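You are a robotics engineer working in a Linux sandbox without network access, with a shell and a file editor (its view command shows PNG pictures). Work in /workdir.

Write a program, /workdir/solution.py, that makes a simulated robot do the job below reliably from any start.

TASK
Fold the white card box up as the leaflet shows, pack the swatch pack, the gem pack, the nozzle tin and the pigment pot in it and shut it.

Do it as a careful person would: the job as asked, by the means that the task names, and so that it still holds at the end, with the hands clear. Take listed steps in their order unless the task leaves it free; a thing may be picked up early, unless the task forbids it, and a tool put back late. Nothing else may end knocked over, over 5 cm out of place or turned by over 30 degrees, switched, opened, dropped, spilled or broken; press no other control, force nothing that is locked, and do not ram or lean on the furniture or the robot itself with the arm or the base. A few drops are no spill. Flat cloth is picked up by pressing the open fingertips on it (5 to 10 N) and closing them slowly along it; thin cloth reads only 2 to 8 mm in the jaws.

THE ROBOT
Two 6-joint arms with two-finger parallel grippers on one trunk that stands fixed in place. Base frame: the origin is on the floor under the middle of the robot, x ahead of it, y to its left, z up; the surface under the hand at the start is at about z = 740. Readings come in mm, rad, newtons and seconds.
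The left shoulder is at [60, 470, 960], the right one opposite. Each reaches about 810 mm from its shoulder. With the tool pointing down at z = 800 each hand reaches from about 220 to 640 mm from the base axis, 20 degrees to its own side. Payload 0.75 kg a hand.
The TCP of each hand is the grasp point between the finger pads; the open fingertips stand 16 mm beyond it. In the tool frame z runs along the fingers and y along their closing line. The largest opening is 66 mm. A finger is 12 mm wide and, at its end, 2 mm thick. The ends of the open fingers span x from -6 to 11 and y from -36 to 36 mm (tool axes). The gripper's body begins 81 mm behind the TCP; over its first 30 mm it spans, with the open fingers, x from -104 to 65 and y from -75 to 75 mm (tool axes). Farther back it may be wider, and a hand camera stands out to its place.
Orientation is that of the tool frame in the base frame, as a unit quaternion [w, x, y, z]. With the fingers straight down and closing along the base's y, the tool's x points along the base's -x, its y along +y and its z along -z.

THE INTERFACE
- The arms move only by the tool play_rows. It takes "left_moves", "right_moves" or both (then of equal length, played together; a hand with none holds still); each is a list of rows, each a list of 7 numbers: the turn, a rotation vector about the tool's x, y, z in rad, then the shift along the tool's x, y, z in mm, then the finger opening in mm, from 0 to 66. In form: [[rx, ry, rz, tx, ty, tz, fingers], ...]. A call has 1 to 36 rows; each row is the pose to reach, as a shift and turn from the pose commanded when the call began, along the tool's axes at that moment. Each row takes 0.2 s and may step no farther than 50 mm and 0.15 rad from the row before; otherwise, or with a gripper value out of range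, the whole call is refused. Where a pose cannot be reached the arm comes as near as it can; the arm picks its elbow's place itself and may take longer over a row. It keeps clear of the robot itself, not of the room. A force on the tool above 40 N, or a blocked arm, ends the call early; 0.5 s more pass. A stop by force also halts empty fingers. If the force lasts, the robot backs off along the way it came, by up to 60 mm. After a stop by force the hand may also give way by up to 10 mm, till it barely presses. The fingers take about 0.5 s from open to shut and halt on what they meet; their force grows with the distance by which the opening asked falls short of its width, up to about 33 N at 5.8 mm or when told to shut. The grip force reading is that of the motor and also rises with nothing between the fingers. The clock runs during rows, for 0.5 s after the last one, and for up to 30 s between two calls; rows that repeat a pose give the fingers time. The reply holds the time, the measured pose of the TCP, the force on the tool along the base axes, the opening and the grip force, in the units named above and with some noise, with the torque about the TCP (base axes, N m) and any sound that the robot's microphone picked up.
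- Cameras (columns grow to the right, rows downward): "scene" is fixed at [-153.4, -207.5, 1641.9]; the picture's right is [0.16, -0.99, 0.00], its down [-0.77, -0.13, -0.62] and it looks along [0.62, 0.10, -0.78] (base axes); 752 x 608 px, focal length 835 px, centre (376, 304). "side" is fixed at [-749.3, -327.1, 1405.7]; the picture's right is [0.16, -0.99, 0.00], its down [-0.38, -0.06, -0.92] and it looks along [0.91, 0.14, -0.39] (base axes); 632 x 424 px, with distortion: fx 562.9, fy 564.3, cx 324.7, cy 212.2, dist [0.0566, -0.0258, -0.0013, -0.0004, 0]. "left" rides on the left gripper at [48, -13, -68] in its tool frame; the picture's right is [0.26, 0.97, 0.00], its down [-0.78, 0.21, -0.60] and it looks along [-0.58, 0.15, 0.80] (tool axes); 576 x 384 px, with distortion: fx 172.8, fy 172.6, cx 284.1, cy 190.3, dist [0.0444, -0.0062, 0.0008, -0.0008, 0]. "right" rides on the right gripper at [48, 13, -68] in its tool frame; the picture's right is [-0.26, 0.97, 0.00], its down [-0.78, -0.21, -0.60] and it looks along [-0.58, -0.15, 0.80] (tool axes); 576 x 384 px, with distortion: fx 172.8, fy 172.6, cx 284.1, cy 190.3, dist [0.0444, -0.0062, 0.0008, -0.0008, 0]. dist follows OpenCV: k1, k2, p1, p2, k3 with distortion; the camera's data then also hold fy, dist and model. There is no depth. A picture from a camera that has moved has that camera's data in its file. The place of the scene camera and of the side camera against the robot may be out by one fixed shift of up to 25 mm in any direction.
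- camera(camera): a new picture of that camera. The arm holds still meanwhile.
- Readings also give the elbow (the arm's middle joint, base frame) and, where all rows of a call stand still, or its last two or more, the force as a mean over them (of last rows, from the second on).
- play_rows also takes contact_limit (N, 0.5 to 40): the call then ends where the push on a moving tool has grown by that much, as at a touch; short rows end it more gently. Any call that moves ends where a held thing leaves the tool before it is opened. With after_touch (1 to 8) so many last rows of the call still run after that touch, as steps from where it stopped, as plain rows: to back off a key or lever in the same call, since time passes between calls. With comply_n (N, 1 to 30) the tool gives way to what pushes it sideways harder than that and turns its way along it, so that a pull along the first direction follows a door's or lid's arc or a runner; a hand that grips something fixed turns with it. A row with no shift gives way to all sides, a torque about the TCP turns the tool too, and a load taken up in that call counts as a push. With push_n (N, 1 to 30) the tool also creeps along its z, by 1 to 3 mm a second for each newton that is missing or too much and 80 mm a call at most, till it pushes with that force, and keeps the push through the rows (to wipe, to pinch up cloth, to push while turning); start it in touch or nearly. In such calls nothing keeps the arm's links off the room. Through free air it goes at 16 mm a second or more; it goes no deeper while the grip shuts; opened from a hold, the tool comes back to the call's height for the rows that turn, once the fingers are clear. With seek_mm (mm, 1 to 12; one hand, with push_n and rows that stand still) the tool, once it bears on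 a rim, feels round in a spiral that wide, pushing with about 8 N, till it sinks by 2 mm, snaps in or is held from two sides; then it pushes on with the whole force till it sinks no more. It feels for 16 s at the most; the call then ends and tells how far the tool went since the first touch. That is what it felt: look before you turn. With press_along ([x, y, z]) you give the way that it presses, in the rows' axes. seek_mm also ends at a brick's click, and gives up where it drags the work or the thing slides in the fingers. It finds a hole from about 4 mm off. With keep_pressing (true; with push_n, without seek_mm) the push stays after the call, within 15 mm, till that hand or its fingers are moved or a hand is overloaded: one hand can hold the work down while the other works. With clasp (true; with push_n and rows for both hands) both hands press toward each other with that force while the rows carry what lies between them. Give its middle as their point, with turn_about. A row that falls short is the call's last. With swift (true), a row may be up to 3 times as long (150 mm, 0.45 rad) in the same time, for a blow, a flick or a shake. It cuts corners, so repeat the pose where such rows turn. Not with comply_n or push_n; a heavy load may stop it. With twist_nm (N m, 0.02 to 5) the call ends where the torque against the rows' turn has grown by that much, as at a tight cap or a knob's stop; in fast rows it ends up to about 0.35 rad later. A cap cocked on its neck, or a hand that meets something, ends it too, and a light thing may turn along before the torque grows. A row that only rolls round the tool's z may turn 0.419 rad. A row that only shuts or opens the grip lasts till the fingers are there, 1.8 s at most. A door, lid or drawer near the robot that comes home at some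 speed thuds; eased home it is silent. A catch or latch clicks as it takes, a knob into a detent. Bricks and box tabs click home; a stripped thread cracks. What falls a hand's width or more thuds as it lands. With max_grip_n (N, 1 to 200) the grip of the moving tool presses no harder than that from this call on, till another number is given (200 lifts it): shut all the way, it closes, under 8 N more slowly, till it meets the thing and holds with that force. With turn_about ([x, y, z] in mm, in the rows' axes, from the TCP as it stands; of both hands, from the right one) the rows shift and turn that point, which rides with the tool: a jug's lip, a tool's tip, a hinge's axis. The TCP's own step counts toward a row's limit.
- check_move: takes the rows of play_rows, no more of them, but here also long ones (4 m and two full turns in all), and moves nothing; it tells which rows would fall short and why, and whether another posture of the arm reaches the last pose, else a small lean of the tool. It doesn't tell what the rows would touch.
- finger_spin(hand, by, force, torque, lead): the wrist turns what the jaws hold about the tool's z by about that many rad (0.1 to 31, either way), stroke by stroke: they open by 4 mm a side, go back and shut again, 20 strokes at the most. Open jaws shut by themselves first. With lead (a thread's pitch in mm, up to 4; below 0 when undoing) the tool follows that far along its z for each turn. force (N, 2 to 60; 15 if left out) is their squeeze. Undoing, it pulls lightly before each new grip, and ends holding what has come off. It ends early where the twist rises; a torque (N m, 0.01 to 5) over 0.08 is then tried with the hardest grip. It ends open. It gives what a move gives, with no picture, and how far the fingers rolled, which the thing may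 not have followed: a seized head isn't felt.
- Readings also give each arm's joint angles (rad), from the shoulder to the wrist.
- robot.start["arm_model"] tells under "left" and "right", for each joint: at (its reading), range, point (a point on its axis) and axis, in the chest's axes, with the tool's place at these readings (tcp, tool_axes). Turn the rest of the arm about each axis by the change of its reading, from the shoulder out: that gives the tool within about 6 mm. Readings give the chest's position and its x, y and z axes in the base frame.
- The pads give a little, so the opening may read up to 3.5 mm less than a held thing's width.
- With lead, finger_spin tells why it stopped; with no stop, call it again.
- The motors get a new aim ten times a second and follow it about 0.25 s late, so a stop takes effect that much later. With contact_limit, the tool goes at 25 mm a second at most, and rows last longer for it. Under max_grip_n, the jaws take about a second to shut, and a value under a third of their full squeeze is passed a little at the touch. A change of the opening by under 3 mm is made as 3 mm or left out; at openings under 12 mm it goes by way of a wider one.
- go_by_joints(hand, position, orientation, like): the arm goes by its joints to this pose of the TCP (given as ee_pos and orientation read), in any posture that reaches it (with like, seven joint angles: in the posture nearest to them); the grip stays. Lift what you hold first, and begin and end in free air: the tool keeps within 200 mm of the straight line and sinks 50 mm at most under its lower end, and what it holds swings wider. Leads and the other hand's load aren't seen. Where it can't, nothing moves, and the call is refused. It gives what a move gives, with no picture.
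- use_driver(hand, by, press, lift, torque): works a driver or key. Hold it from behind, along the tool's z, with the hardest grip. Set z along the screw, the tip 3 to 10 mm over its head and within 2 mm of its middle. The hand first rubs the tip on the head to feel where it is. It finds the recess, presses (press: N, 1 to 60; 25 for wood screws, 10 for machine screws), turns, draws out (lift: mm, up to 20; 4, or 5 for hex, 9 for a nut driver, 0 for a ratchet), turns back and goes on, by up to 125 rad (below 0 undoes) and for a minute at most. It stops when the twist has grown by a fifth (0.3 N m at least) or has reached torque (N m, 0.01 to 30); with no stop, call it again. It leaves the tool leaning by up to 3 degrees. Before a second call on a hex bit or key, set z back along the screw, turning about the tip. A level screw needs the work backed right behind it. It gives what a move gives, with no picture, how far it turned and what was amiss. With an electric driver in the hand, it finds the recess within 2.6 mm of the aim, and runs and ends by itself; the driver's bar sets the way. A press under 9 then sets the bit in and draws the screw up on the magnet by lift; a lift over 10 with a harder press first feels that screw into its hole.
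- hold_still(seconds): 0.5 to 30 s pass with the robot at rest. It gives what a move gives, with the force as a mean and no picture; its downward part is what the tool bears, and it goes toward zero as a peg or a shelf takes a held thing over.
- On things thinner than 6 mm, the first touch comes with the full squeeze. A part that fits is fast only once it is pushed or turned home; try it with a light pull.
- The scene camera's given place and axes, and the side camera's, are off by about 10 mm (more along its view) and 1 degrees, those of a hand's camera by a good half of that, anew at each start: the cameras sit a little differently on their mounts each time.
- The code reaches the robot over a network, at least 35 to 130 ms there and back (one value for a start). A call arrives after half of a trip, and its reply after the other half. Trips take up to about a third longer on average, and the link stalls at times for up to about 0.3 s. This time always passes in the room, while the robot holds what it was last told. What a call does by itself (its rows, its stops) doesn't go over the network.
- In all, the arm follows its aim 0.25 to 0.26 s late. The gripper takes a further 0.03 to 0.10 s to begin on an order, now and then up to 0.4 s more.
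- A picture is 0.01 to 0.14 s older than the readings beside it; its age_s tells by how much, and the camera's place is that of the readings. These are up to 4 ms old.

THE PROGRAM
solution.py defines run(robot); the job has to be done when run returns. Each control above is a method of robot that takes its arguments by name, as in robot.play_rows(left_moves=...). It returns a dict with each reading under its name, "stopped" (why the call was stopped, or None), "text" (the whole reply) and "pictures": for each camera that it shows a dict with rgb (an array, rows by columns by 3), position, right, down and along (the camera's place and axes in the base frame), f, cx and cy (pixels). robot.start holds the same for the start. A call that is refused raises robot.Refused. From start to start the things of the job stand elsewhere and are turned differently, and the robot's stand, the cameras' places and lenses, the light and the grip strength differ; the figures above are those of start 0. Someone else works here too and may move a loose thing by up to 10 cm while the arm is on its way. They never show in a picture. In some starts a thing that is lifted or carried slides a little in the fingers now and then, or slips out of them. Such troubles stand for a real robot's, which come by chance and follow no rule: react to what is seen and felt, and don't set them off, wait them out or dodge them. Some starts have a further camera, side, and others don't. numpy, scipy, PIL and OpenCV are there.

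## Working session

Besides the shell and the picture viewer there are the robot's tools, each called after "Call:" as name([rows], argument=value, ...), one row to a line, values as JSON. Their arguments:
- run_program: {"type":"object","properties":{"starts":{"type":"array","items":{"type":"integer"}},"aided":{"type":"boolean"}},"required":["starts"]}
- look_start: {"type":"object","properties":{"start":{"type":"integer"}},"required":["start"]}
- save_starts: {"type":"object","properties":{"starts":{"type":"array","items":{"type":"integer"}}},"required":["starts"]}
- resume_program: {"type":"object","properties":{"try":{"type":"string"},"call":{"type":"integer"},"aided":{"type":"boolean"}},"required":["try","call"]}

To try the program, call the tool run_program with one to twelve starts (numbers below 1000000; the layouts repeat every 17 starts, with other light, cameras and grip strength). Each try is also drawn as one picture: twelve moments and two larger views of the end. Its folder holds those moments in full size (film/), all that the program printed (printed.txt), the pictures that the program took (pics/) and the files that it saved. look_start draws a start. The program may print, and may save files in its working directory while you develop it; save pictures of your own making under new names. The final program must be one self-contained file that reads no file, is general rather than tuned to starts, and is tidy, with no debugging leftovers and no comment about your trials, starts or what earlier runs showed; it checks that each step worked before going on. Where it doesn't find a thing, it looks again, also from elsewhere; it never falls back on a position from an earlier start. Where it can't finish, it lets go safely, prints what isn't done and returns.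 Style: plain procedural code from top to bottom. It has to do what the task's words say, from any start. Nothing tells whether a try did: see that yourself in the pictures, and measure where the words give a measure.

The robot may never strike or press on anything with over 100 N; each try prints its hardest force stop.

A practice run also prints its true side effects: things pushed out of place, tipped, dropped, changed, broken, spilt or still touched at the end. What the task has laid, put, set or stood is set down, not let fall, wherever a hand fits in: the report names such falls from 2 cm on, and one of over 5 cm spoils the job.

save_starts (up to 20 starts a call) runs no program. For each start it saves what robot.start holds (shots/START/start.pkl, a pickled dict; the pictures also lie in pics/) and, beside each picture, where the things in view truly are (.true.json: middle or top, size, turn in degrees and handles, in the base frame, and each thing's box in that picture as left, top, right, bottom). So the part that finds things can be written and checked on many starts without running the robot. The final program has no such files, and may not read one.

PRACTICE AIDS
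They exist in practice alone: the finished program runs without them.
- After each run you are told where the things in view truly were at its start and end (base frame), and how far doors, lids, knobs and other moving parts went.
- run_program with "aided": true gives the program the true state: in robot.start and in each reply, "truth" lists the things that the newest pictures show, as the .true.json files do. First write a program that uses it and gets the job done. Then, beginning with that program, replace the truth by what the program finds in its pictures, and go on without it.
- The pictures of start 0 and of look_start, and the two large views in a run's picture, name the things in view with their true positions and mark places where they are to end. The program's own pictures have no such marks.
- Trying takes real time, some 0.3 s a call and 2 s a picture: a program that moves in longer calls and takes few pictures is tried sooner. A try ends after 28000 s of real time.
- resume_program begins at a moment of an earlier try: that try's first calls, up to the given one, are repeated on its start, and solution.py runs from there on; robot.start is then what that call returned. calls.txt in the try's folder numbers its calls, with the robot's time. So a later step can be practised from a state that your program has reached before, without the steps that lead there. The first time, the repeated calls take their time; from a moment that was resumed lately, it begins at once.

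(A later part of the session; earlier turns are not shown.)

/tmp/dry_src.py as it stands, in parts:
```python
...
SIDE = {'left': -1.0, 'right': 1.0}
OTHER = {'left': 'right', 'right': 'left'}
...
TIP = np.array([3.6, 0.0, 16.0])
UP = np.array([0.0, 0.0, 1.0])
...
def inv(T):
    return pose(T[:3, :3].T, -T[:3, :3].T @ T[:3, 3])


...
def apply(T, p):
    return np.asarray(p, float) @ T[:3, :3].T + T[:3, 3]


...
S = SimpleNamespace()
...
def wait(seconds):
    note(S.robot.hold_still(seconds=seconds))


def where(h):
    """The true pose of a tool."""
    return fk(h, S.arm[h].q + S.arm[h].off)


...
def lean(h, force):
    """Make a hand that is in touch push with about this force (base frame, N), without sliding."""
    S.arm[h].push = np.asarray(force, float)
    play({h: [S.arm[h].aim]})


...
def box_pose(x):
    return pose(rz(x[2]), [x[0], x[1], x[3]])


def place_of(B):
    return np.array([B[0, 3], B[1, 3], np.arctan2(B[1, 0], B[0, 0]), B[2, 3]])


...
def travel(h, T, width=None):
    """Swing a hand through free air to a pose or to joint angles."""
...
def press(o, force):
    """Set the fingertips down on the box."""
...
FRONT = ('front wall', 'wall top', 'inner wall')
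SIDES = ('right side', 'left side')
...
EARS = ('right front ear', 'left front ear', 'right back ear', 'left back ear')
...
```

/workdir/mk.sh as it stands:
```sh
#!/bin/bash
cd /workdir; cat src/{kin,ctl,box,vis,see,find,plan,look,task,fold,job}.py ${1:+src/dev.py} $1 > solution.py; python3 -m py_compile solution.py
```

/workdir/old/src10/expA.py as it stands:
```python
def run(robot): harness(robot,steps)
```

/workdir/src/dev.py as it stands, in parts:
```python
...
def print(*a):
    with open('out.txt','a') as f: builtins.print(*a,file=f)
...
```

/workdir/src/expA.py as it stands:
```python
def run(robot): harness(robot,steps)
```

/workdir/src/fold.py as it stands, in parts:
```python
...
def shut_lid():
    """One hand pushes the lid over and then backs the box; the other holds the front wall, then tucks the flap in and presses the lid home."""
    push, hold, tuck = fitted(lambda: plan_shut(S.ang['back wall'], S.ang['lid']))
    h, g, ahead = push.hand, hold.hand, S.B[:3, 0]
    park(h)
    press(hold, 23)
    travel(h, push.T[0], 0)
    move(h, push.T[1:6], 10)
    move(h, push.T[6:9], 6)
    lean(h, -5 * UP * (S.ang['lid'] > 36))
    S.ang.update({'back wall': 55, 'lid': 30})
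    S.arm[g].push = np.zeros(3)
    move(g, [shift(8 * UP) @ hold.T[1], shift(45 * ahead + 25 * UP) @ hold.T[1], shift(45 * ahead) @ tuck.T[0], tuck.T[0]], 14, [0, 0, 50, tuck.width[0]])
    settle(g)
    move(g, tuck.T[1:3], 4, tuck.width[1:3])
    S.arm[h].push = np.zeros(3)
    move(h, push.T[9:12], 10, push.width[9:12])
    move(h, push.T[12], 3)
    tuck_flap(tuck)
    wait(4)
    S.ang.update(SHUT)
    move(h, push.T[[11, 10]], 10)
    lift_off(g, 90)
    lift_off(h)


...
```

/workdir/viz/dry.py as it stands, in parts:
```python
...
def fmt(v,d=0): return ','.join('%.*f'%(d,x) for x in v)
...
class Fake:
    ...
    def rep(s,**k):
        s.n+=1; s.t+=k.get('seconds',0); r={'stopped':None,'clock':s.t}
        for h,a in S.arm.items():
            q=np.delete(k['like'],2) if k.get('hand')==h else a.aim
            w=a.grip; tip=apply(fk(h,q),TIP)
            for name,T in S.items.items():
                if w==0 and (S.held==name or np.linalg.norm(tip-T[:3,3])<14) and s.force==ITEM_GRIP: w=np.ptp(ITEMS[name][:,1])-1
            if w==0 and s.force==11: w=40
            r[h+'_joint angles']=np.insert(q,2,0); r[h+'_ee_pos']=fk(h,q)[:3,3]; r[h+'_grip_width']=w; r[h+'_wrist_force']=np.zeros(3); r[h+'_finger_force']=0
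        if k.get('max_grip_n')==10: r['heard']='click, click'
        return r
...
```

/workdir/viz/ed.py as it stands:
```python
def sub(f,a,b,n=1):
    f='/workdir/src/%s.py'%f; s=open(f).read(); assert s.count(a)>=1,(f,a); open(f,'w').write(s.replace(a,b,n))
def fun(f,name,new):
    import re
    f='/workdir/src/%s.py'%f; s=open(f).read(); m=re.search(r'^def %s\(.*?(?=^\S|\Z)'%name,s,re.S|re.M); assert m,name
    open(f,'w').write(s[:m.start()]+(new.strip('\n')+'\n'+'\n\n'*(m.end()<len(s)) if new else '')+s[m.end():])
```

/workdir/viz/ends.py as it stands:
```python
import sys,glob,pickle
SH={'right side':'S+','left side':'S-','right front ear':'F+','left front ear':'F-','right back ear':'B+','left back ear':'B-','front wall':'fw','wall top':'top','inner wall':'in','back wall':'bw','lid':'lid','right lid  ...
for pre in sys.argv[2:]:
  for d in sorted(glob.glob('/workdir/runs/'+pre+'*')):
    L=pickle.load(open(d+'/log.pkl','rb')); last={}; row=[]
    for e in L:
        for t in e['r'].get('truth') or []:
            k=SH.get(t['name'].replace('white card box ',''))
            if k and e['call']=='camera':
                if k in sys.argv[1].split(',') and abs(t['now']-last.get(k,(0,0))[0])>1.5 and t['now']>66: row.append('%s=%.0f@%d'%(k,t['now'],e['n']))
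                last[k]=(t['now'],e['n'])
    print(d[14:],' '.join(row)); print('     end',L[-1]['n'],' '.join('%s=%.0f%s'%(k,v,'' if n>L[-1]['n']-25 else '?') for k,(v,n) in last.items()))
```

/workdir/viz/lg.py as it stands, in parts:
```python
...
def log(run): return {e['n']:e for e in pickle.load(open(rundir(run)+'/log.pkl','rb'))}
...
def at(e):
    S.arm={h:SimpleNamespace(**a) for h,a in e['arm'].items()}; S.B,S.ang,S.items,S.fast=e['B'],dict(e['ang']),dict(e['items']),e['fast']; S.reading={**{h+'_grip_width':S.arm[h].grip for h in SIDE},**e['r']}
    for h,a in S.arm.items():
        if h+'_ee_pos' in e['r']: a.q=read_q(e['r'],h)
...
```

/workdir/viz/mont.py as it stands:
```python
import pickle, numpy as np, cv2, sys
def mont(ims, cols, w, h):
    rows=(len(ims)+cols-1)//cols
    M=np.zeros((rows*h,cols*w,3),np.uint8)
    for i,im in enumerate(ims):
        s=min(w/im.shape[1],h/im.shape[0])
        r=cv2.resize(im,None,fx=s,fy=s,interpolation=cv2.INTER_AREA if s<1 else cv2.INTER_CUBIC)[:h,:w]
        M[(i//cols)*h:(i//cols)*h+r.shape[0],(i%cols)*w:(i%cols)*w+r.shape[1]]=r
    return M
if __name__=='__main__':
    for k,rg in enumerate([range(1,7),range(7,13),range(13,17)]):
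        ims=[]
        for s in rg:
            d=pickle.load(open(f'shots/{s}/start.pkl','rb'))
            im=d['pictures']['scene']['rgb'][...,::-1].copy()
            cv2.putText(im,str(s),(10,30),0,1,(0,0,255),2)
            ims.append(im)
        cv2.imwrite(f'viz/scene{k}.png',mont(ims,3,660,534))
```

```bash
cd /workdir && sed -i 's/np.linalg.norm(tip-T\[:3,3\])<14/np.linalg.norm(tip-T[:3,3])<26/' viz/dry.py; cat > /tmp/t.py <<'EOF'
exec(open('/workdir/viz/lg.py').read().split("if __name__")[0])
for run in ('066_start2','066_start6','066_start7','066_start10','061_start1','061_start3','061_start9'):
    L=log(run); tb=None; out=[]
    for n,e in L.items():
        for t in e['r'].get('truth') or []:
            if t['name']=='white card box' and e['call']=='camera': tb=box_pose([*t['centre'][:2],np.radians(t['yaw']-90),740])
        if e['by'][-2:]==['lean','play'] and (e['by'][-4:-2]==['shut_lid','press'] or 'shut_lid' in e['by'] and 'press' in e['by'] or 'lock_front' in e['by'] and any(np.linalg.norm(a['push'])>23 for a in e['arm'].values())):
            at(e)
            for h in SIDE:
                if np.linalg.norm(S.arm[h].push)>22:
                    T=where(h); c=apply(T,TIP+[5*np.clip(8*(-UP@T[:3,0]),-1,1),0,0])
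                    out.append('%d %s %s F%s'%(n,'L' if 'lock_front' in e['by'] else 'S',fmt(apply(inv(S.B),c),1),fmt(S.B[:3,:3].T@e['r'][h+'_wrist_force'])))
    print(run,' | '.join(out))
EOF
python3 /tmp/t.py
```

```text
066_start2 397 L 73.5,64.3,58.0 F3,-1,29 | 656 S 70.1,1.3,55.4 F-5,-2,20
066_start6 449 L 71.8,61.9,59.0 F0,1,26 | 718 S 70.0,1.0,56.8 F-0,-1,23
066_start7 409 L 73.9,61.9,57.9 F0,-1,22 | 412 L 73.6,61.6,57.3 F-0,2,30 | 706 S 71.0,0.0,55.0 F-1,-2,21
066_start10 526 L 71.2,61.1,58.5 F-3,-1,22 | 529 L 71.3,60.4,58.0 F5,0,33 | 842 S 71.0,0.5,55.6 F-2,-0,22
061_start1 448 L 69.4,61.2,58.6 F5,-0,26 | 744 S 73.2,0.1,57.0 F-4,-6,20 | 793 S 72.1,1.4,56.6 F-1,-3,27 | 813 S 74.1,2.6,55.3 F-0,-0,22 | 873 S 72.7,1.1,56.3 F-0,-1,22 | 909 S 72.8,2.2,55.9 F-1,-1,25 | 964 S 73.1,1.3,55.9 F0,0,22
061_start3 449 L 71.0,61.7,59.8 F3,2,31 | 683 S 74.1,-1.1,57.1 F2,0,26
061_start9 441 L 72.9,60.3,59.4 F0,-0,24 | 444 L 71.8,60.2,57.4 F2,1,34 | 677 S 73.4,1.4,57.0 F1,1,26
```

```bash
cd /workdir && cat > /tmp/e.py <<'EOF'
exec(open('/workdir/viz/ed.py').read())
sub('fold',"""    press(hold, 23)
    travel(h, push.T[0], 0)
""","""    press(hold, 29)
    wait(2)
    lean(g, -23 * UP)
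    travel(h, push.T[0], 0)
""")
EOF
python3 /tmp/e.py; python3 viz/dry.py 4 | cut -c1-400; ./mk.sh src/expA.py
```

```text
L4 304,-179,77 cpu 26 sim 1654 calls 677: |find_ever |centre_bl swa>308,-706 noz>572,206 pig>620,278 slide>412,-25,92 |fold_side slide>402,-40,92 |fold_ears |fold_fron |fold_lid |pack_item swa>box gem>500,134 gem>box noz>box pig>box |shut_box
```

Call:
run_program(starts=[4,11,13,15,34,14], aided=true)

```text
start 4: the program ran to its end; ended at 1360 s after 666 calls; force stops 1, the hardest at 45 N; side effects: none; picture: runs/069_start4/film.png
truly, at the start (base frame, mm): white card box middle [304.0, -179.0, 741.0], turned 167.0 degrees; swatch pack middle [544.0, -46.0, 750.0], turned -107.0 degrees; white card box inside top [304.0, -181.0, 743.0], turned 167.0 degrees; gem pack middle [692.0, 160.0, 750.0], turned -146.0 degrees; nozzle tin middle [382.0, 65.0, 750.0], turned -130.0 degrees; pigment pot middle [536.0, 91.0, 751.0], turned 39.0 degrees; white card box left side middle [414.0, -205.0, 741.0], turned to -0.0 degrees (shut 90.0, open 0.0); white card box inner wall middle [341.0, -21.0, 741.0], turned to -0.0 degrees (shut 90.0, open 0.0); white card box left back ear middle [391.0, -304.0, 741.0], turned to 0.0 degrees (shut 90.0, open 0.0); white card box left front ear middle [437.0, -105.0, 741.0], turned to -0.0 degrees (shut 90.0, open 0.0); white card box back wall middle [281.0, -280.0, 741.0], turned to -0.0 degrees (shut 90.0, open 0.0); white card box front wall middle [327.0, -79.0, 741.0], turned to -0.0 degrees (shut 90.0, open 0.0); white card box wall top middle [334.0, -49.0, 741.0], turned to -0.0 degrees (shut 90.0, open 0.0); white card box right side middle [194.0, -154.0, 741.0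], turned to 0.0 degrees (shut 90.0, open 0.0); white card box left lid wing middle [358.0, -401.0, 741.0], turned to 0.0 degrees (shut 90.0, open 0.0); white card box right back ear middle [171.0, -254.0, 741.0], turned to 0.0 degrees (shut 90.0, open 0.0)
truly, at the end (base frame, mm): white card box middle [397.0, -33.0, 742.0], turned -179.0 degrees; swatch pack middle [312.0, -704.0, 750.0], turned -45.0 degrees; white card box inside top [397.0, -34.0, 743.0], turned -179.0 degrees; gem pack middle [692.0, 160.0, 750.0], turned -146.0 degrees; nozzle tin middle [572.0, 233.0, 750.0], turned -23.0 degrees; pigment pot middle [642.0, 306.0, 751.0], turned 71.0 degrees; white card box inner wall middle [395.0, 60.0, 806.0], turned to 77.4 degrees (shut 90.0, open 0.0); white card box right side middle [308.0, -35.0, 768.0], turned to 83.8 degrees (shut 90.0, open 0.0); white card box right front ear middle [335.0, 41.0, 771.0], turned to 87.4 degrees (shut 90.0, open 0.0); white card box wall top middle [394.0, 78.0, 786.0], turned to 10.7 degrees (shut 90.0, open 0.0); white card box right back ear middle [339.0, -107.0, 771.0], turned to 90.4 degrees (shut 90.0, open 0.0); white card box front wall middle [395.0, 61.0, 763.0], turned to 51.9 degrees (shut 90.0, open 0.0); white card box left front ear middle [455.0, 43.0, 771.0], turned to 88.7 degrees (shut 90.0, open 0.0); white card box left back ear middle [459.0, -110.0, 771.0], turned to 79.6 degrees (shut 90.0, open 0.0); white card box left side middle [486.0, -30.0, 768.0], turned to 84.2 degrees (shut 90.0, open 0.0); white card box back wall middle [399.0, -136.0, 742.0], turned to 0.1 degrees (shut 90.0, open 0.0)
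truly, parts that move: white card box left side turns from 90 (shut) to 0 (open) degrees: -0 at the start, -0 to 142.8 on the way, 84.2 at the end; white card box inner wall turns from 90 (shut) to 0 (open) degrees: -0 at the start, -0.4 to 131.8 on the way, 77.4 at the end; white card box left back ear turns from 90 (shut) to 0 (open) degrees: 0 at the start, -13.6 to 165 on the way, 79.6 at the end; white card box left front ear turns from 90 (shut) to 0 (open) degrees: -0 at the start, -13.4 to 161.4 on the way, 88.7 at the end; white card box back wall turns from 90 (shut) to 0 (open) degrees: -0 at the start, -0.6 to 1.1 on the way, 0.1 at the end; white card box front wall turns from 90 (shut) to 0 (open) degrees: -0 at the start, -0.2 to 95 on the way, 51.9 at the end; white card box wall top turns from 90 (shut) to 0 (open) degrees: -0 at the start, -11.4 to 72.6 on the way, 10.7 at the end; white card box right side turns from 90 (shut) to 0 (open) degrees: 0 at the start, -0.1 to 141.7 on the way, 83.8 at the end
nt:1914 < steps:2030 < harness:2049
== fail call 666 t 1360

start 11: the program ran to its end; ended at 1634 s after 825 calls; force stops 0; side effects: none; picture: runs/069_start11/film.png
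truly, at the start (base frame, mm): white card box middle [367.0, -51.0, 741.0], turned -150.0 degrees; swatch pack middle [354.0, 200.0, 750.0], turned 178.0 degrees; white card box inside top [368.0, -52.0, 743.0], turned -150.0 degrees; gem pack middle [484.0, 227.0, 750.0], turned -104.0 degrees; nozzle tin middle [512.0, 113.0, 750.0], turned -154.0 degrees; pigment pot middle [242.0, 354.0, 751.0], turned 68.0 degrees; white card box front wall middle [315.0, 39.0, 741.0], turned to -0.0 degrees (shut 90.0, open 0.0); white card box wall top middle [300.0, 64.0, 741.0], turned to -0.0 degrees (shut 90.0, open 0.0); white card box right front ear middle [218.0, -19.0, 741.0], turned to -0.0 degrees (shut 90.0, open 0.0); white card box inner wall middle [285.0, 90.0, 741.0], turned to -0.0 degrees (shut 90.0, open 0.0); white card box right side middle [269.0, -108.0, 741.0], turned to -0.0 degrees (shut 90.0, open 0.0); white card box left front ear middle [413.0, 95.0, 741.0], turned to -0.0 degrees (shut 90.0, open 0.0); white card box left side middle [465.0, 6.0, 741.0], turned to -0.0 degrees (shut 90.0, open 0.0); white card box back wall middle [419.0, -140.0, 741.0], turned to -0.0 degrees (shut 90.0, open 0.0); white card box right back ear middle [321.0, -196.0, 741.0], turned to 0.0 degrees (shut 90.0, open 0.0); white card box left back ear middle [516.0, -82.0, 741.0], turned to 0.0 degrees (shut 90.0, open 0.0)
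truly, at the end (base frame, mm): white card box middle [375.0, 18.0, 741.0], turned -174.0 degrees; swatch pack middle [346.0, -13.0, 753.0], turned 96.0 degrees; white card box inside top [375.0, 16.0, 743.0], turned -174.0 degrees; gem pack middle [409.0, -11.0, 753.0], turned 95.0 degrees; nozzle tin middle [403.0, 52.0, 753.0], turned 135.0 degrees; pigment pot middle [340.0, 48.0, 754.0], turned -28.0 degrees; white card box wall top middle [368.0, 91.0, 795.0], turned to 82.6 degrees (shut 90.0, open 0.0); white card box front wall middle [367.0, 95.0, 768.0], turned to 89.5 degrees (shut 90.0, open 0.0); white card box right front ear middle [310.0, 85.0, 768.0], turned to 89.6 degrees (shut 90.0, open 0.0); white card box inner wall middle [368.0, 88.0, 769.0], turned to 96.5 degrees (shut 90.0, open 0.0); white card box lid flap middle [368.0, 83.0, 769.0], turned to 86.7 degrees (shut 90.0, open 0.0); white card box left front ear middle [425.0, 97.0, 768.0], turned to 89.6 degrees (shut 90.0, open 0.0)
truly, parts that move: white card box front wall turns from 90 (shut) to 0 (open) degrees: -0 at the start, -0.1 to 95 on the way, 89.5 at the end; white card box wall top turns from 90 (shut) to 0 (open) degrees: -0 at the start, -0 to 84.3 on the way, 82.6 at the end; white card box right front ear turns from 90 (shut) to 0 (open) degrees: -0 at the start, -24.5 to 157.2 on the way, 89.6 at the end; white card box inner wall turns from 90 (shut) to 0 (open) degrees: -0 at the start, -0 to 124.2 on the way, 96.5 at the end; white card box right side turns from 90 (shut) to 0 (open) degrees: -0 at the start, -0 to 146.9 on the way, 89.5 at the end; white card box left front ear turns from 90 (shut) to 0 (open) degrees: -0 at the start, -9.9 to 157.9 on the way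, 89.6 at the end; white card box left side turns from 90 (shut) to 0 (open) degrees: -0 at the start, -0 to 139.4 on the way, 89.5 at the end; white card box back wall turns from 90 (shut) to 0 (open) degrees: -0 at the start, -0.1 to 90.5 on the way, 88.3 at the end
 bw=88/88 W+=86/90 W-=94/88 flap=64/87
== 8 call 824 t 1630

start 13: the program ran to its end; ended at 1509 s after 721 calls; force stops 1, the hardest at 40 N; side effects: none; picture: runs/069_start13/film.png
truly, at the start (base frame, mm): white card box middle [418.0, -43.0, 741.0], turned -179.0 degrees; swatch pack middle [376.0, 310.0, 750.0], turned -46.0 degrees; white card box inside top [418.0, -45.0, 743.0], turned -179.0 degrees; gem pack middle [572.0, 283.0, 750.0], turned 88.0 degrees; nozzle tin middle [460.0, 364.0, 750.0], turned -5.0 degrees; pigment pot middle [583.0, 115.0, 751.0], turned -2.0 degrees; white card box right side middle [305.0, -45.0, 741.0], turned to -0.0 degrees (shut 90.0, open 0.0); white card box right front ear middle [304.0, 58.0, 741.0], turned to -0.0 degrees (shut 90.0, open 0.0); white card box right back ear middle [307.0, -148.0, 741.0], turned to 0.0 degrees (shut 90.0, open 0.0); white card box front wall middle [417.0, 60.0, 741.0], turned to -0.0 degrees (shut 90.0, open 0.0); white card box wall top middle [416.0, 90.0, 741.0], turned to -0.0 degrees (shut 90.0, open 0.0); white card box inner wall middle [416.0, 119.0, 741.0], turned to -0.0 degrees (shut 90.0, open 0.0); white card box back wall middle [420.0, -147.0, 741.0], turned to -0.0 degrees (shut 90.0, open 0.0); white card box right lid wing middle [319.0, -249.0, 741.0], turned to 0.0 degrees (shut 90.0, open 0.0); white card box left side middle [531.0, -42.0, 741.0], turned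 to -0.0 degrees (shut 90.0, open 0.0); white card box left front ear middle [530.0, 61.0, 741.0], turned to -0.0 degrees (shut 90.0, open 0.0)
truly, at the end (base frame, mm): white card box middle [415.0, -4.0, 741.0], turned -173.0 degrees; swatch pack middle [387.0, -36.0, 753.0], turned 97.0 degrees; white card box inside top [415.0, -5.0, 743.0], turned -173.0 degrees; gem pack middle [452.0, -34.0, 753.0], turned 97.0 degrees; nozzle tin middle [444.0, 31.0, 753.0], turned 168.0 degrees; pigment pot middle [380.0, 27.0, 754.0], turned -139.0 degrees; white card box wall top middle [407.0, 69.0, 795.0], turned to 89.7 degrees (shut 90.0, open 0.0); white card box right back ear middle [367.0, -83.0, 768.0], turned to 89.9 degrees (shut 90.0, open 0.0); white card box right front ear middle [350.0, 63.0, 768.0], turned to 89.6 degrees (shut 90.0, open 0.0); white card box front wall middle [407.0, 73.0, 768.0], turned to 89.5 degrees (shut 90.0, open 0.0); white card box back wall middle [424.0, -81.0, 768.0], turned to 88.1 degrees (shut 90.0, open 0.0)
truly, parts that move: white card box right side turns from 90 (shut) to 0 (open) degrees: -0 at the start, -0 to 141 on the way, 89.4 at the end; white card box right front ear turns from 90 (shut) to 0 (open) degrees: -0 at the start, -13.3 to 156.5 on the way, 89.6 at the end; white card box right back ear turns from 90 (shut) to 0 (open) degrees: 0 at the start, -13.2 to 160.5 on the way, 89.9 at the end; white card box front wall turns from 90 (shut) to 0 (open) degrees: -0 at the start, -0.1 to 94.2 on the way, 89.5 at the end; white card box wall top turns from 90 (shut) to 0 (open) degrees: -0 at the start, -0.2 to 91 on the way, 89.7 at the end; white card box inner wall turns from 90 (shut) to 0 (open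) degrees: -0 at the start, -0 to 120.8 on the way, 89.5 at the end; white card box back wall turns from 90 (shut) to 0 (open) degrees: -0 at the start, -0.7 to 90.5 on the way, 88.1 at the end; white card box right lid wing turns from 90 (shut) to 0 (open) degrees: 0 at the start, 0 to 151.8 on the way, 88 at the end
9] n2 423,-20,97 err 8,-16,0 B+=104/90
== 8 call 720 t 1504

start 15: the program ran to its end; ended at 1684 s after 861 calls; force stops 2, the hardest at 40 N; side effects: none; picture: runs/069_start15/film.png
truly, at the start (base frame, mm): white card box middle [344.0, -46.0, 741.0], turned 159.0 degrees; swatch pack middle [460.0, 326.0, 750.0], turned 59.0 degrees; white card box inside top [344.0, -48.0, 743.0], turned 159.0 degrees; gem pack middle [286.0, 392.0, 750.0], turned 149.0 degrees; nozzle tin middle [338.0, 286.0, 750.0], turned -130.0 degrees; pigment pot middle [245.0, 239.0, 751.0], turned -39.0 degrees; white card box right front ear middle [275.0, 90.0, 741.0], turned to -0.0 degrees (shut 90.0, open 0.0); white card box right side middle [239.0, -6.0, 741.0], turned to -0.0 degrees (shut 90.0, open 0.0); white card box front wall middle [381.0, 50.0, 741.0], turned to -0.0 degrees (shut 90.0, open 0.0); white card box wall top middle [392.0, 78.0, 741.0], turned to -0.0 degrees (shut 90.0, open 0.0); white card box inner wall middle [402.0, 106.0, 741.0], turned to -0.0 degrees (shut 90.0, open 0.0); white card box right back ear middle [202.0, -102.0, 741.0], turned to 0.0 degrees (shut 90.0, open 0.0); white card box back wall middle [308.0, -143.0, 741.0], turned to -0.0 degrees (shut 90.0, open 0.0); white card box left front ear middle [487.0, 9.0, 741.0], turned to -0.0 degrees (shut 90.0, open 0.0); white card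 box left side middle [450.0, -86.0, 741.0], turned to -0.0 degrees (shut 90.0, open 0.0); white card box left back ear middle [414.0, -182.0, 741.0], turned to 0.0 degrees (shut 90.0, open 0.0)
truly, at the end (base frame, mm): white card box middle [389.0, 6.0, 741.0], turned -179.0 degrees; swatch pack middle [359.0, -21.0, 753.0], turned 91.0 degrees; white card box inside top [389.0, 4.0, 743.0], turned -179.0 degrees; gem pack middle [422.0, -30.0, 753.0], turned -89.0 degrees; nozzle tin middle [421.0, 31.0, 753.0], turned 77.0 degrees; pigment pot middle [356.0, 39.0, 754.0], turned -127.0 degrees; white card box wall top middle [388.0, 79.0, 794.0], turned to 92.2 degrees (shut 90.0, open 0.0); white card box right front ear middle [331.0, 78.0, 768.0], turned to 89.6 degrees (shut 90.0, open 0.0); white card box front wall middle [388.0, 82.0, 768.0], turned to 89.5 degrees (shut 90.0, open 0.0); white card box inner wall middle [388.0, 75.0, 768.0], turned to 87.1 degrees (shut 90.0, open 0.0); white card box lid flap middle [388.0, 71.0, 772.0], turned to 87.3 degrees (shut 90.0, open 0.0); white card box right back ear middle [333.0, -69.0, 768.0], turned to 89.5 degrees (shut 90.0, open 0.0)
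truly, parts that move: white card box right front ear turns from 90 (shut) to 0 (open) degrees: -0 at the start, -4.3 to 151.3 on the way, 89.6 at the end; white card box right side turns from 90 (shut) to 0 (open) degrees: -0 at the start, -0 to 136.7 on the way, 89.6 at the end; white card box front wall turns from 90 (shut) to 0 (open) degrees: -0 at the start, -0.1 to 94.2 on the way, 89.5 at the end; white card box wall top turns from 90 (shut) to 0 (open) degrees: -0 at the start, -0 to 93.5 on the way, 92.2 at the end; white card box inner wall turns from 90 (shut) to 0 (open) degrees: -0 at the start, -0.1 to 121.7 on the way, 87.1 at the end; white card box right back ear turns from 90 (shut) to 0 (open) degrees: 0 at the start, -4.3 to 153.8 on the way, 89.5 at the end; white card box back wall turns from 90 (shut) to 0 (open) degrees: -0 at the start, -0.2 to 90.5 on the way, 87.4 at the end; white card box left front ear turns from 90 (shut) to 0 (open) degrees: -0 at the start, -12.5 to 161.3 on the way, 89.6 at the end
  return _methods._mean(a, axis=axis, dtype=dtype,
  ret = ret.dtype.type(ret / rcount)
=93/87 lid=85/92 W+=100/88 flap=129/87
== 8 call 860 t 1680

start 34: the program ran to its end; ended at 1603 s after 781 calls; force stops 0; side effects: none; picture: runs/069_start34/film.png
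truly, at the start (base frame, mm): white card box middle [376.0, -154.0, 741.0], turned 130.0 degrees; swatch pack middle [675.0, -155.0, 750.0], turned 0.0 degrees; white card box inside top [374.0, -155.0, 743.0], turned 130.0 degrees; gem pack middle [556.0, 192.0, 750.0], turned 32.0 degrees; nozzle tin middle [426.0, 114.0, 750.0], turned -16.0 degrees; pigment pot middle [614.0, 122.0, 751.0], turned 143.0 degrees; white card box back wall middle [296.0, -220.0, 741.0], turned to -0.0 degrees (shut 90.0, open 0.0); white card box left side middle [448.0, -241.0, 741.0], turned to -0.0 degrees (shut 90.0, open 0.0); white card box left back ear middle [369.0, -307.0, 741.0], turned to 0.0 degrees (shut 90.0, open 0.0); white card box front wall middle [455.0, -88.0, 741.0], turned to -0.0 degrees (shut 90.0, open 0.0); white card box right side middle [303.0, -67.0, 741.0], turned to -0.0 degrees (shut 90.0, open 0.0); white card box right front ear middle [382.0, -2.0, 741.0], turned to -0.0 degrees (shut 90.0, open 0.0); white card box right back ear middle [225.0, -133.0, 741.0], turned to 0.0 degrees (shut 90.0, open 0.0); white card box left front ear middle [527.0, -176.0, 741.0], turned to -0.0 degrees (shut 90.0, open 0.0); white card box wall top middle [478.0, -69.0, 741.0], turned to -0.0 degrees (shut 90.0, open 0.0); white card box lid middle [221.0, -283.0, 741.0], turned to 0.0 degrees (shut 90.0, open 0.0)
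truly, at the end (base frame, mm): white card box middle [397.0, 23.0, 741.0], turned -178.0 degrees; swatch pack middle [364.0, -6.0, 753.0], turned 92.0 degrees; white card box inside top [397.0, 22.0, 743.0], turned -178.0 degrees; gem pack middle [428.0, -8.0, 753.0], turned -87.0 degrees; nozzle tin middle [426.0, 51.0, 753.0], turned -91.0 degrees; pigment pot middle [362.0, 55.0, 754.0], turned -78.0 degrees; box leaflet middle [524.0, -460.0, 873.0], turned -154.0 degrees; white card box wall top middle [395.0, 97.0, 794.0], turned to 93.1 degrees (shut 90.0, open 0.0); white card box right front ear middle [338.0, 95.0, 768.0], turned to 89.6 degrees (shut 90.0, open 0.0); white card box front wall middle [395.0, 100.0, 768.0], turned to 89.5 degrees (shut 90.0, open 0.0); white card box inner wall middle [395.0, 93.0, 768.0], turned to 86.1 degrees (shut 90.0, open 0.0); white card box lid flap middle [395.0, 88.0, 769.0], turned to 86.0 degrees (shut 90.0, open 0.0); white card box left front ear middle [452.0, 98.0, 768.0], turned to 89.6 degrees (shut 90.0, open 0.0)
truly, parts that move: white card box back wall turns from 90 (shut) to 0 (open) degrees: -0 at the start, -0.1 to 90.5 on the way, 87.6 at the end; white card box left side turns from 90 (shut) to 0 (open) degrees: -0 at the start, -0 to 142.9 on the way, 89.7 at the end; white card box left back ear turns from 90 (shut) to 0 (open) degrees: 0 at the start, -14.1 to 161.6 on the way, 89.7 at the end; white card box front wall turns from 90 (shut) to 0 (open) degrees: -0 at the start, -0.1 to 91 on the way, 89.5 at the end; white card box right side turns from 90 (shut) to 0 (open) degrees: -0 at the start, -0 to 144.3 on the way, 89.7 at the end; white card box right front ear turns from 90 (shut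) to 0 (open) degrees: -0 at the start, -21.5 to 154.1 on the way, 89.6 at the end; white card box right back ear turns from 90 (shut) to 0 (open) degrees: 0 at the start, -21.4 to 160.6 on the way, 89.5 at the end; white card box left front ear turns from 90 (shut) to 0 (open) degrees: -0 at the start, -13.9 to 162.9 on the way, 89.6 at the end
B+=97/90 top=86/93 in=93/86 flap=75/86
== 8 call 780 t 1600

start 14: the program ran to its end; ended at 1696 s after 855 calls; force stops 0; side effects: none; picture: runs/069_start14/film.png
truly, at the start (base frame, mm): white card box middle [342.0, -120.0, 741.0], turned 169.0 degrees; swatch pack middle [649.0, 262.0, 750.0], turned -148.0 degrees; white card box inside top [342.0, -121.0, 743.0], turned 169.0 degrees; gem pack middle [554.0, -161.0, 750.0], turned 10.0 degrees; nozzle tin middle [471.0, 156.0, 750.0], turned 85.0 degrees; pigment pot middle [513.0, 97.0, 751.0], turned 121.0 degrees; white card box front wall middle [362.0, -18.0, 741.0], turned to -0.0 degrees (shut 90.0, open 0.0); white card box right side middle [231.0, -98.0, 741.0], turned to -0.0 degrees (shut 90.0, open 0.0); white card box back wall middle [322.0, -221.0, 741.0], turned to -0.0 degrees (shut 90.0, open 0.0); white card box wall top middle [368.0, 11.0, 741.0], turned to -0.0 degrees (shut 90.0, open 0.0); white card box left side middle [453.0, -142.0, 741.0], turned to -0.0 degrees (shut 90.0, open 0.0); white card box inner wall middle [374.0, 40.0, 741.0], turned to -0.0 degrees (shut 90.0, open 0.0); white card box right front ear middle [251.0, 3.0, 741.0], turned to -0.0 degrees (shut 90.0, open 0.0); white card box right back ear middle [212.0, -198.0, 741.0], turned to 0.0 degrees (shut 90.0, open 0.0); white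 card box left front ear middle [473.0, -41.0, 741.0], turned to -0.0 degrees (shut 90.0, open 0.0); white card box left back ear middle [433.0, -242.0, 741.0], turned to 0.0 degrees (shut 90.0, open 0.0)
truly, at the end (base frame, mm): white card box middle [426.0, 24.0, 741.0], turned 176.0 degrees; swatch pack middle [390.0, -2.0, 753.0], turned 85.0 degrees; white card box inside top [426.0, 23.0, 743.0], turned 176.0 degrees; gem pack middle [453.0, -12.0, 753.0], turned 86.0 degrees; nozzle tin middle [460.0, 54.0, 753.0], turned 128.0 degrees; pigment pot middle [395.0, 60.0, 754.0], turned 124.0 degrees; box leaflet middle [544.0, -399.0, 873.0], turned -137.0 degrees; white card box wall top middle [432.0, 98.0, 794.0], turned to 90.7 degrees (shut 90.0, open 0.0); white card box front wall middle [432.0, 101.0, 768.0], turned to 89.5 degrees (shut 90.0, open 0.0); white card box inner wall middle [431.0, 94.0, 768.0], turned to 88.5 degrees (shut 90.0, open 0.0); white card box lid flap middle [431.0, 89.0, 768.0], turned to 86.0 degrees (shut 90.0, open 0.0)
truly, parts that move: white card box front wall turns from 90 (shut) to 0 (open) degrees: -0 at the start, -0.1 to 94.9 on the way, 89.5 at the end; white card box right side turns from 90 (shut) to 0 (open) degrees: -0 at the start, -0 to 142.1 on the way, 89.5 at the end; white card box back wall turns from 90 (shut) to 0 (open) degrees: -0 at the start, -0.1 to 90.5 on the way, 87.9 at the end; white card box wall top turns from 90 (shut) to 0 (open) degrees: -0 at the start, -0 to 92.1 on the way, 90.7 at the end; white card box left side turns from 90 (shut) to 0 (open) degrees: -0 at the start, -0.1 to 142.4 on the way, 89.5 at the end; white card box inner wall turns from 90 (shut) to 0 (open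) degrees: -0 at the start, -0 to 120.4 on the way, 88.5 at the end; white card box right front ear turns from 90 (shut) to 0 (open) degrees: -0 at the start, -15.1 to 158.9 on the way, 89.6 at the end; white card box right back ear turns from 90 (shut) to 0 (open) degrees: 0 at the start, -15 to 159.2 on the way, 89.6 at the end
  return _methods._mean(a, axis=axis, dtype=dtype,
  ret = ret.dtype.type(ret / rcount)
1 in=93/88 bw=86/88 lid=87/94 W+=85/90
== 8 call 854 t 1693
```

```bash
cd /workdir; ./out.sh 069 58 | cut -c1-1700
```

```text
##### 069_start11
S5@445 [445] raise_front  [445] nip_up in 1 32 -> 379,6,95 in=11 -> n2 380,9,96 fw=51 top=-17/1 in=36/17 [486] lay_over S- 93 -> 375,5,96 S-=81 top=-20/1 in=33/17 [499] lock_front  #529 click -> 374,3,96 S+=89 S-=89 fw=90
S8@760 [760] shut_lid -> n2 378,14,97 B+=82/90 lid=88/92 W+=82/90 W-=95/88 flap=72/88 [808] press_lid -> n2 378,12,96 B+=80/90 B-=77/91 bw=88 W+=86/90 W-=94/88 flap=64/87
##### 069_start13
S5@320 [320] raise_front  [320] nip_up in 1 32 -> 406,-8,101 -> n2 406,-8,101 fw=51 in=16 [365] lay_over S+ 93 -> 410,-5,101 S+=84 [379] lay_over S- 93 !! something is in the way of the left hand -> 420,-5,99 S-=83 [391] lock_front  #415 click -> 421,-5,98 S+=89 S-=89
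S8@660 [660] shut_lid -> n2 422,-12,97 lid=80/92 flap=88 [706] press_lid -> n2 423,-20,97 err 8,-16,0 B+=104/90
##### 069_start14
S5@422 [422] raise_front  [422] nip_up in 1 32 -> 403,16,86 err 4,3,2 in=17/10 -> n2 404,18,85 fw=52 in=18 [468] lay_over S+ 93 -> 410,14,85 S+=84 [485] lay_over S- 93 -> 421,15,87 S-=80 B-=84 [501] lock_front  #533 click -> 421,16,87 S+=89 S-=89 top=88 in=92
S8@792 [792] shut_lid -> n2 431,27,87 F-=90 B+=78/90 fw=90 lid=91/94 W+=98/90 flap=74/86 [837] press_lid -> n2 434,28,87 B+=84/90 B-=85/90 bw=88 lid=87/94 W+=85/90
##### 069_start15
S3@92 [92] nip_up S+ 3 ##105 !! row 12 (left hand): FORCE 40 N -> 412,2,91 S+=11 [111] nip_up S+ 3 #128 stopped (left hand): FORCE 40 N (the readings are from -> n3 415,0,90 S+=73 [145] lay_over S+ 155 -> 420,-2,89 S+=85/80 [159] nip_up S- 3 [159] slide_leg -> 401,7,96  [180] slide_leg -> 399,6,96 -> 392,6,100 S-=-0 [229] nip_up S- 3 -> 390,5,101 S-=62 [256] lay_over S- 155 -> 384,3,102 S-=79 [271] lay_over S- 160 -> 376,1,103 S-=84
S5@408 [408] raise_front  [408] nip_up in 1 32 -> 396,8,94 in=13/8 -> n2 396,7,94 fw=48/51 top=2/7 in=22/14 [452] lay_over S+ 93 -> 398,8,94 S+=86/80 in=19/14 [468] lay_over S- 93 -> 395,5,94 S-=84 in=19/14 [482] lock_front  #511 click -> 394,4,94 S+=89 S-=89 F+=90 fw=90 top=85 in=94
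S7@687 [687] carry_item swatch pack hover l ['2,-0:0'] to 362,-30,743 -> 395,-1,91 W+=100/87 flap=116/74 [709] carry_item gem pack hover l ['2,-2:0'] to 427,-33,743 !! the gem pack is not in the jaws -> n2 394,-2,91 flap=114/74 [728] carry_item gem pack [730] seek_item gem pack [730] overview hover l ['2,-2:0'] to 426,-33,743 -> 393,-3,91 flap=114/74 [763] carry_item nozzle tin hover l ['2,-2'] to 424,27,743 -> 393,-3,91 flap=114/74 [783] carry_item pigment pot hover l ['2,-2'] to 360,32,743 -> 395,-2,91 W+=100/87 flap=129/74
S8@802 [802] shut_lid -> n2 393,-5,92 err 4,-11,1 lid=82/90 W+=100/88 flap=129/89 [847] press_lid -> n2 392,3,91 lid=85/92 W+=100/88 flap=129/87
##### 069_start34
S5@343 [343] raise_front  [343] nip_up in 1 32 -> 398,12,92 -> n2 399,13,92  [383] lay_over S- 93 -> 394,14,92 S-=83 [398] lock_front  #428 click -> 397,14,92 S+=89 S-=89 F-=90 fw=90 top=88 in=91
S8@723 [723] shut_lid -> n2 400,21,91 B+=97/90 lid=91 W+=101/88 flap=75/88 [767] press_lid -> n2 398,22,91 B+=97/90 flap=75/86
##### 069_start4
S5@411 [411] raise_front  [411] nip_up in 1 32 -> 388,-22,93 -> n2 391,-21,93 fw=51 top=-12/6 in=34/12 [453] lay_over S+ 93 -> 394,-23,93 S+=84 top=-14/6 in=30/12 [469] lay_over S- 93 -> 392,-22,93 S-=84 B-=80 top=-16/6 in=30/12 [485] lock_front  !! the tabs did not click -> n2 396,-24,92 F-=92/88 top=45/41 in=66/70 [533] lock_front ##553 !! row 1 (left hand): FORCE 45 N -> n2 396,-25,91 top=32/16 in=57/70 [566] lock_front  !! the tabs did not click -> n2 397,-29,91 top=45/38 in=70/77 [617] lock_front  !! the tabs did not click -> n2 398,-36,91 top=32/11 in=59/77
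FAIL Stuck('the front wall does not lock') fold_front:1914 < steps:2030 < harness:2049
```

```bash
cd /workdir && python3 viz/lg.py 069_start4 484 534 | cut -c1-200 | grep -v "swing<" ; cat > /tmp/t.py <<'EOF'
exec(open('/workdir/viz/lg.py').read().split("if __name__")[0])
L=log('069_start4')
for n in range(440,570):
    e=L.get(n)
    if e and e['call']=='camera':
        t={x['name'].replace('white card box ',''):x for x in e['r'].get('truth') or []}; b=t.get('white card box')
        print(n,e['kw']['camera'],b and (b['centre'],b['yaw']-90,b['tilt']),fmt(place_of(e['B'])*[1,1,57.3,1],1),{k:round(v['now']) for k,v in t.items() if k in FRONT+SIDES+EARS[:2]})
EOF
python3 /tmp/t.py
```

```text
485 camera right
487 camera right
488 move<arrive<press<lock |r -29,44,12 miss 1.5,1.6,-0.0 F -1,1,1 w27.1/26 f0 
489 settle<arrive<press<lo |r -31,41,13 miss -0.4,-1.6,1.8 F 0,-0,2 w27.1/26 f0 
490 settle<arrive<press<lo |r -29,43,12 miss 1.0,0.5,0.6 F 1,-1,2 w27.1/26 f0 
491 move<press<lock_front |r -29,44,3 miss 0.7,1.5,0.7 F -2,1,7 w27.1/26 f0 
492 lean<press<lock_front 
494 move<lock_front<attemp |l 173,-29,59 miss -2.4,1.6,0.6 F -0,-2,1 w55.8/56 f0 
495 settle<lock_front<atte |l 177,-31,58 miss 2.2,-1.3,-0.2 F 0,-1,2 w55.8/56 f0 
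496 settle<lock_front<atte |l 176,-29,60 miss 0.4,1.2,1.3 F 1,-0,1 w55.8/56 f0 
497 move<lock_front<attemp |l 63,-31,63 miss -1.2,-0.5,4.2 F 5,3,5 w54.8/53 f1 
498 move<lock_front<attemp |l 63,-31,52 miss -4.1,-1.0,5.3 F 3,5,6 w38.9/38 f2 
499 move<lock_front<attemp |l 66,-29,30 miss -1.9,1.2,-1.1 F 6,4,4 w31.0/32 f1 
500 move<lock_front<attemp |l 69,-30,23 miss -4.0,0.2,6.4 F 2,4,11 w21.1/14 f7 |r -29,44,3 miss 1.0,1.2,0.4 F -0,-3,21 w26.4/26 f0 
501 set_grip<lock_front<at |l 73,-31,20 miss 0.5,-0.6,3.5 F 3,2,16 w9.6/0 f24 |r -30,43,3 miss 0.5,0.5,0.3 F 0,-3,20 w25.7/26 f0 
502 wait<lock_front<attemp |l 73,-31,20 miss 0.7,-0.8,3.4 F 3,4,13 w8.2/0 f23 
503 lean<lock_front<attemp 
504 wait<lock_front<attemp 
505 lean<lock_front<attemp 
506 move<lift_off<lock_fro |r -32,43,5 miss -1.3,0.4,-4.1 F 5,-5,-4 w27.1/26 f0 
507 move<lift_off<lock_fro |r -30,44,71 miss -0.3,1.2,-1.6 F 0,-0,-3 w27.1/26 f0 
510 move<arrive<lock_front |r 72,62,67 miss -0.1,-0.2,0.1 F 1,0,1 w0.3/0 f0 
511 move<lock_front<attemp |r 73,61,60 miss 0.4,-0.7,2.3 F -2,1,4 w0.0/0 f0 
512 lean<lock_front<attemp |r 73,62,59 miss 0.4,0.1,1.5 F 3,-0,30 w0.0/0 f0 
513 set_grip<lock_front<at 
514 wait<lock_front<attemp 
515 lean<lock_front<attemp 
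516 set_grip<lock_front<at 
517 wait<lock_front<attemp |l 73,-31,19 miss 0.6,-1.0,2.2 F 0,0,7 w8.2/0 f24 
518 move<lift_off<lock_fro |r 73,61,63 miss 0.8,-0.8,-0.2 F 1,1,-3 w0.3/0 f0 
519 move<lift_off<lock_fro |r 73,61,129 miss 0.9,-0.7,1.7 F -0,1,-2 w0.3/0 f0 
520 lean<lock_front<attemp |r 73,61,130 miss 0.8,-0.5,2.1 F 0,-1,-3 w0.3/0 f0 
521 set_grip<lock_front<at |l 73,-31,18 miss 0.3,-1.3,2.1 F -1,-0,1 w30.4/30 f0 |r 73,61,130 miss 1.0,-0.9,2.7 F 1,-1,-3 w0.3/0 f0 
522 move<lift_off<lock_fro |l 72,-34,26 miss -0.7,-3.5,3.9 F 2,1,-2 w30.0/30 f2 |r 74,61,131 miss 1.3,-0.9,3.7 F 2,-0,-3 w0.3/0 f0 
523 move<lift_off<lock_fro |l 74,-33,87 miss 1.1,-3.0,0.3 F 1,0,-3 w30.0/30 f1 |r 74,61,132 miss 1.9,-0.9,4.8 F 1,-0,-2 w0.3/0 f0 
524 set_grip<let_go<attemp |l 74,-34,90 miss 0.1,-1.3,3.0 F 1,1,-2 w39.9/40 f0 
525 move<lift_off<let_go<a |l 74,-35,94 miss 0.1,-2.0,0.9 F 1,-0,-3 w39.9/40 f0 |r 74,61,133 miss 2.0,-1.2,5.6 F 2,-1,-2 w0.3/0 f0 
526 move<lift_off<let_go<a |l 74,-35,106 miss 0.1,-2.2,1.2 F 0,-0,-3 w39.9/40 f0 
527 anchor<resync<travel<p |l 74,-35,107 miss -0.0,-2.4,2.2 F -1,1,-3 w39.9/40 f0 |r 74,61,134 miss 0.1,-0.1,0.5 F 1,-0,-1 w0.3/0 f0 
529 anchor<resync<travel<l |l 75,-35,106 miss 0.8,-2.2,1.5 F -6,-5,-0 w39.9/40 f0 |r -352,100,325 miss -0.0,3.0,-1.9 F 1,1,-2 w0.3/0 f0 
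531 camera left
533 camera left
451 right ([389.0, -19.0, 742.0], -267.0, 0) 388.4,-21.8,93.0,739.3 {'left side': 73, 'right side': 76, 'inner wall': 12, 'left front ear': 92, 'right front ear': 87, 'wall top': 6, 'front wall': 51}
453 right ([389.0, -19.0, 742.0], -267.0, 0) 388.4,-21.8,93.0,739.3 {'right side': 76, 'right front ear': 87, 'inner wall': 12, 'wall top': 6, 'left side': 73}
455 right ([389.0, -19.0, 742.0], -267.0, 0) 391.0,-21.3,93.0,739.3 {'right side': 76, 'right front ear': 87, 'front wall': 51, 'wall top': 6, 'inner wall': 12, 'left front ear': 92, 'left side': 73}
469 left ([393.0, -19.0, 742.0], -267.0, 0) 391.0,-21.3,93.0,739.3 {'inner wall': 12, 'wall top': 6, 'right front ear': 87, 'front wall': 51, 'left front ear': 92, 'right side': 84, 'left side': 73}
472 right ([393.0, -19.0, 742.0], -267.0, 0) 394.2,-22.6,92.8,739.3 {'left side': 73, 'left front ear': 92, 'front wall': 51, 'right side': 84, 'wall top': 6}
485 right ([391.0, -20.0, 742.0], -267.0, 0) 394.2,-22.6,92.8,739.3 {'left side': 84, 'left front ear': 92, 'right side': 84, 'inner wall': 12, 'wall top': 6, 'front wall': 50, 'right front ear': 87}
487 right ([391.0, -20.0, 742.0], -267.0, 0) 391.7,-22.3,92.6,739.3 {'right side': 84, 'right front ear': 87, 'left side': 84, 'front wall': 50, 'left front ear': 92, 'wall top': 6, 'inner wall': 12}
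531 left ([395.0, -20.0, 742.0], -268.0, 0) 391.7,-22.3,92.6,739.3 {'inner wall': 70, 'wall top': 41, 'right front ear': 87, 'front wall': 52, 'left front ear': 88, 'right side': 84, 'left side': 84}
533 left ([395.0, -20.0, 742.0], -268.0, 0) 391.7,-22.3,92.6,739.3 {'inner wall': 70, 'right side': 84, 'right front ear': 87, 'wall top': 41, 'front wall': 52, 'left front ear': 88, 'left side': 84}
536 right ([395.0, -20.0, 742.0], -268.0, 0) 396.0,-23.5,92.1,739.3 {'right side': 84, 'right front ear': 87, 'inner wall': 70, 'left side': 84, 'front wall': 52, 'wall top': 41, 'left front ear': 88}
564 left ([394.0, -22.0, 742.0], -269.0, 0) 396.0,-23.5,92.1,739.3 {'inner wall': 70, 'wall top': 16, 'right front ear': 87, 'front wall': 52, 'left front ear': 90, 'right side': 84, 'left side': 84}
566 left ([394.0, -22.0, 742.0], -269.0, 0) 396.0,-23.5,92.1,739.3 {'inner wall': 70, 'right side': 84, 'right front ear': 87, 'wall top': 16, 'front wall': 52, 'left front ear': 90, 'left side': 84}
569 right ([394.0, -22.0, 742.0], -269.0, 0) 395.5,-25.3,91.0,739.3 {'right side': 84, 'right front ear': 87, 'inner wall': 70, 'left side': 84, 'front wall': 52, 'wall top': 16, 'left front ear': 90}
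```

```bash
cd /workdir && cat > /tmp/t.py <<'EOF'
exec(open('/workdir/viz/lg.py').read().split("if __name__")[0])
def locks(run):
    L=log(run); ns=[n for n,e in L.items() if 'lock_front' in e['by'] and e['call']!='camera' and 'swing' not in e['by']]
    groups=np.split(ns,np.where(np.diff(ns)>8)[0]+1)
    for g in groups:
        s=''; started=False
        for n in g:
            e=L[n]; at(e); Bi=inv(S.B)
            hs=sorted(SIDE,key=lambda h:-apply(Bi@where(h),TIP)[2])
            if e['by'][-2]=='set_grip' and not started: started=True; h=max(SIDE,key=lambda h:apply(Bi@where(h),TIP)[0]); o=OTHER[h]
            if started and (e['by'][-1]=='wait' or e['r'].get('heard') or 'arrive' in e['by'] or e['by'][-2:]==['move','play'] and e['by'][-3]=='lock_front'):
                p=apply(Bi@where(h),TIP); T=where(o); c=apply(Bi@T,TIP+[5*np.clip(8*(-UP@T[:3,0]),-1,1),0,0])
                s+=' |%d P%s w%.1f f%.0f Fz%.0f'%(n,fmt(p),e['r'][h+'_grip_width'],e['r'][h+'_finger_force'],e['r'][h+'_wrist_force'][2])
                if c[0]>60: s+=' Q%s F%s'%(fmt(c,1),fmt(Bi[:3,:3]@e['r'][o+'_wrist_force']))
                s+=' '+str(e['r'].get('heard') or '')
        print(run,s)
for r in sys.argv[1:]: locks(r)
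EOF
cp /tmp/t.py viz/locks.py; python3 viz/locks.py 069_start4 069_start14 069_start11 069_start13 066_start4 | sed 's/ |[0-9]* P[^Q|]*Q[^|]*,6[4-9].[0-9] F[^|]*//g' | cut -c1-700
```

```text
069_start4  |502 P73,-31,20 w8.2 f23 Fz13  |504 P73,-31,20 w8.2 f23 Fz19 |511 P73,-31,20 w8.2 f23 Fz11 Q72.6,61.3,59.8 F-2,1,4  |514 P73,-31,19 w8.2 f24 Fz8 Q72.3,62.1,58.6 F3,-1,29  |517 P73,-31,19 w8.2 f24 Fz7 Q72.2,62.2,58.1 F-3,1,31 
069_start4  |552 P60,-17,49 w36.6 f33 Fz35 
069_start4  |586 P60,-32,48 w33.3 f32 Fz24  |588 P61,-32,48 w30.7 f33 Fz37 |595 P66,-34,48 w18.8 f33 Fz23 Q71.6,61.2,62.0 F-3,2,6  |598 P72,-36,31 w10.9 f14 Fz6 Q65.8,60.2,56.7 F-1,1,28  |601 P72,-36,30 w10.6 f14 Fz7 Q65.6,60.2,56.5 F-5,2,32 
069_start4  |634 P56,-33,47 w48.5 f29 Fz26  |636 P56,-33,47 w48.2 f28 Fz32 |643 P58,-34,46 w39.3 f33 Fz20 Q71.2,61.0,61.4 F-4,2,8  |646 P60,-34,44 w38.9 f11 Fz17 Q72.1,61.1,60.8 F1,-0,30  |649 P61,-34,43 w38.9 f8 Fz14 Q72.0,61.1,60.5 F-2,2,36 
069_start14  |519 P74,-33,24 w8.0 f24 Fz15  |521 P74,-34,24 w8.0 f24 Fz20 |528 P74,-34,24 w8.0 f24 Fz17 Q72.1,61.6,58.8 F-1,0,3  |531 P74,-34,23 w8.3 f25 Fz15 Q71.5,60.7,58.5 F4,-1,25  |533 P73,-34,21 w9.0 f7 Fz9 Q70.5,60.6,56.9 F-3,0,29 click, click |534 P73,-33,20 w9.0 f7 Fz8 Q70.3,60.7,56.2 F-3,0,30 
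069_start11  |517 P65,-35,44 w21.7 f26 Fz30  |519 P70,-36,35 w10.8 f29 Fz29 |525 P71,-36,33 w8.1 f26 Fz26 Q71.6,60.6,66.2 F1,0,1 |527 P71,-36,33 w8.1 f27 Fz26 Q71.7,62.7,61.0 F-0,1,6  |529 P71,-36,23 w9.3 f9 Fz12 Q70.5,63.0,58.4 F3,-2,23 click, click |530 P71,-36,22 w9.0 f8 Fz10 Q70.4,63.1,58.2 F2,-1,22 
069_start13  |404 P72,-30,28 w8.0 f29 Fz18  |406 P72,-30,28 w8.0 f29 Fz25 |412 P72,-30,28 w8.0 f29 Fz16 Q70.8,62.9,67.5 F1,-0,2  |413 P72,-30,28 w8.0 f30 Fz15 Q70.3,63.0,58.5 F-4,4,5  |415 P72,-31,25 w9.0 f10 Fz9 Q70.2,62.4,56.3 F-3,2,25 click, click |416 P72,-31,25 w8.8 f10 Fz10 Q70.1,62.3,56.1 F-3,3,26 
066_start4  |472 P70,-19,40 w15.8 f27 Fz21  |474 P73,-19,36 w7.9 f33 Fz25 |480 P71,-21,36 w7.9 f33 Fz10 Q74.4,63.8,70.1 F1,-0,2 |482 P71,-21,36 w7.9 f33 Fz11 Q71.3,61.1,66.9 F0,0,2  |483 P71,-21,36 w7.9 f33 Fz11 Q70.1,61.2,60.5 F-3,2,5  |486 P71,-22,34 w9.2 f11 Fz7 Q69.3,61.3,58.3 F-1,-2,23  |487 P71,-22,33 w8.9 f11 Fz6 Q69.1,61.3,57.7 F4,-3,31 click, click |489 P71,-21,32 w9.2 f8 Fz6 Q68.8,61.4,57.0 F5,-3,33 
```

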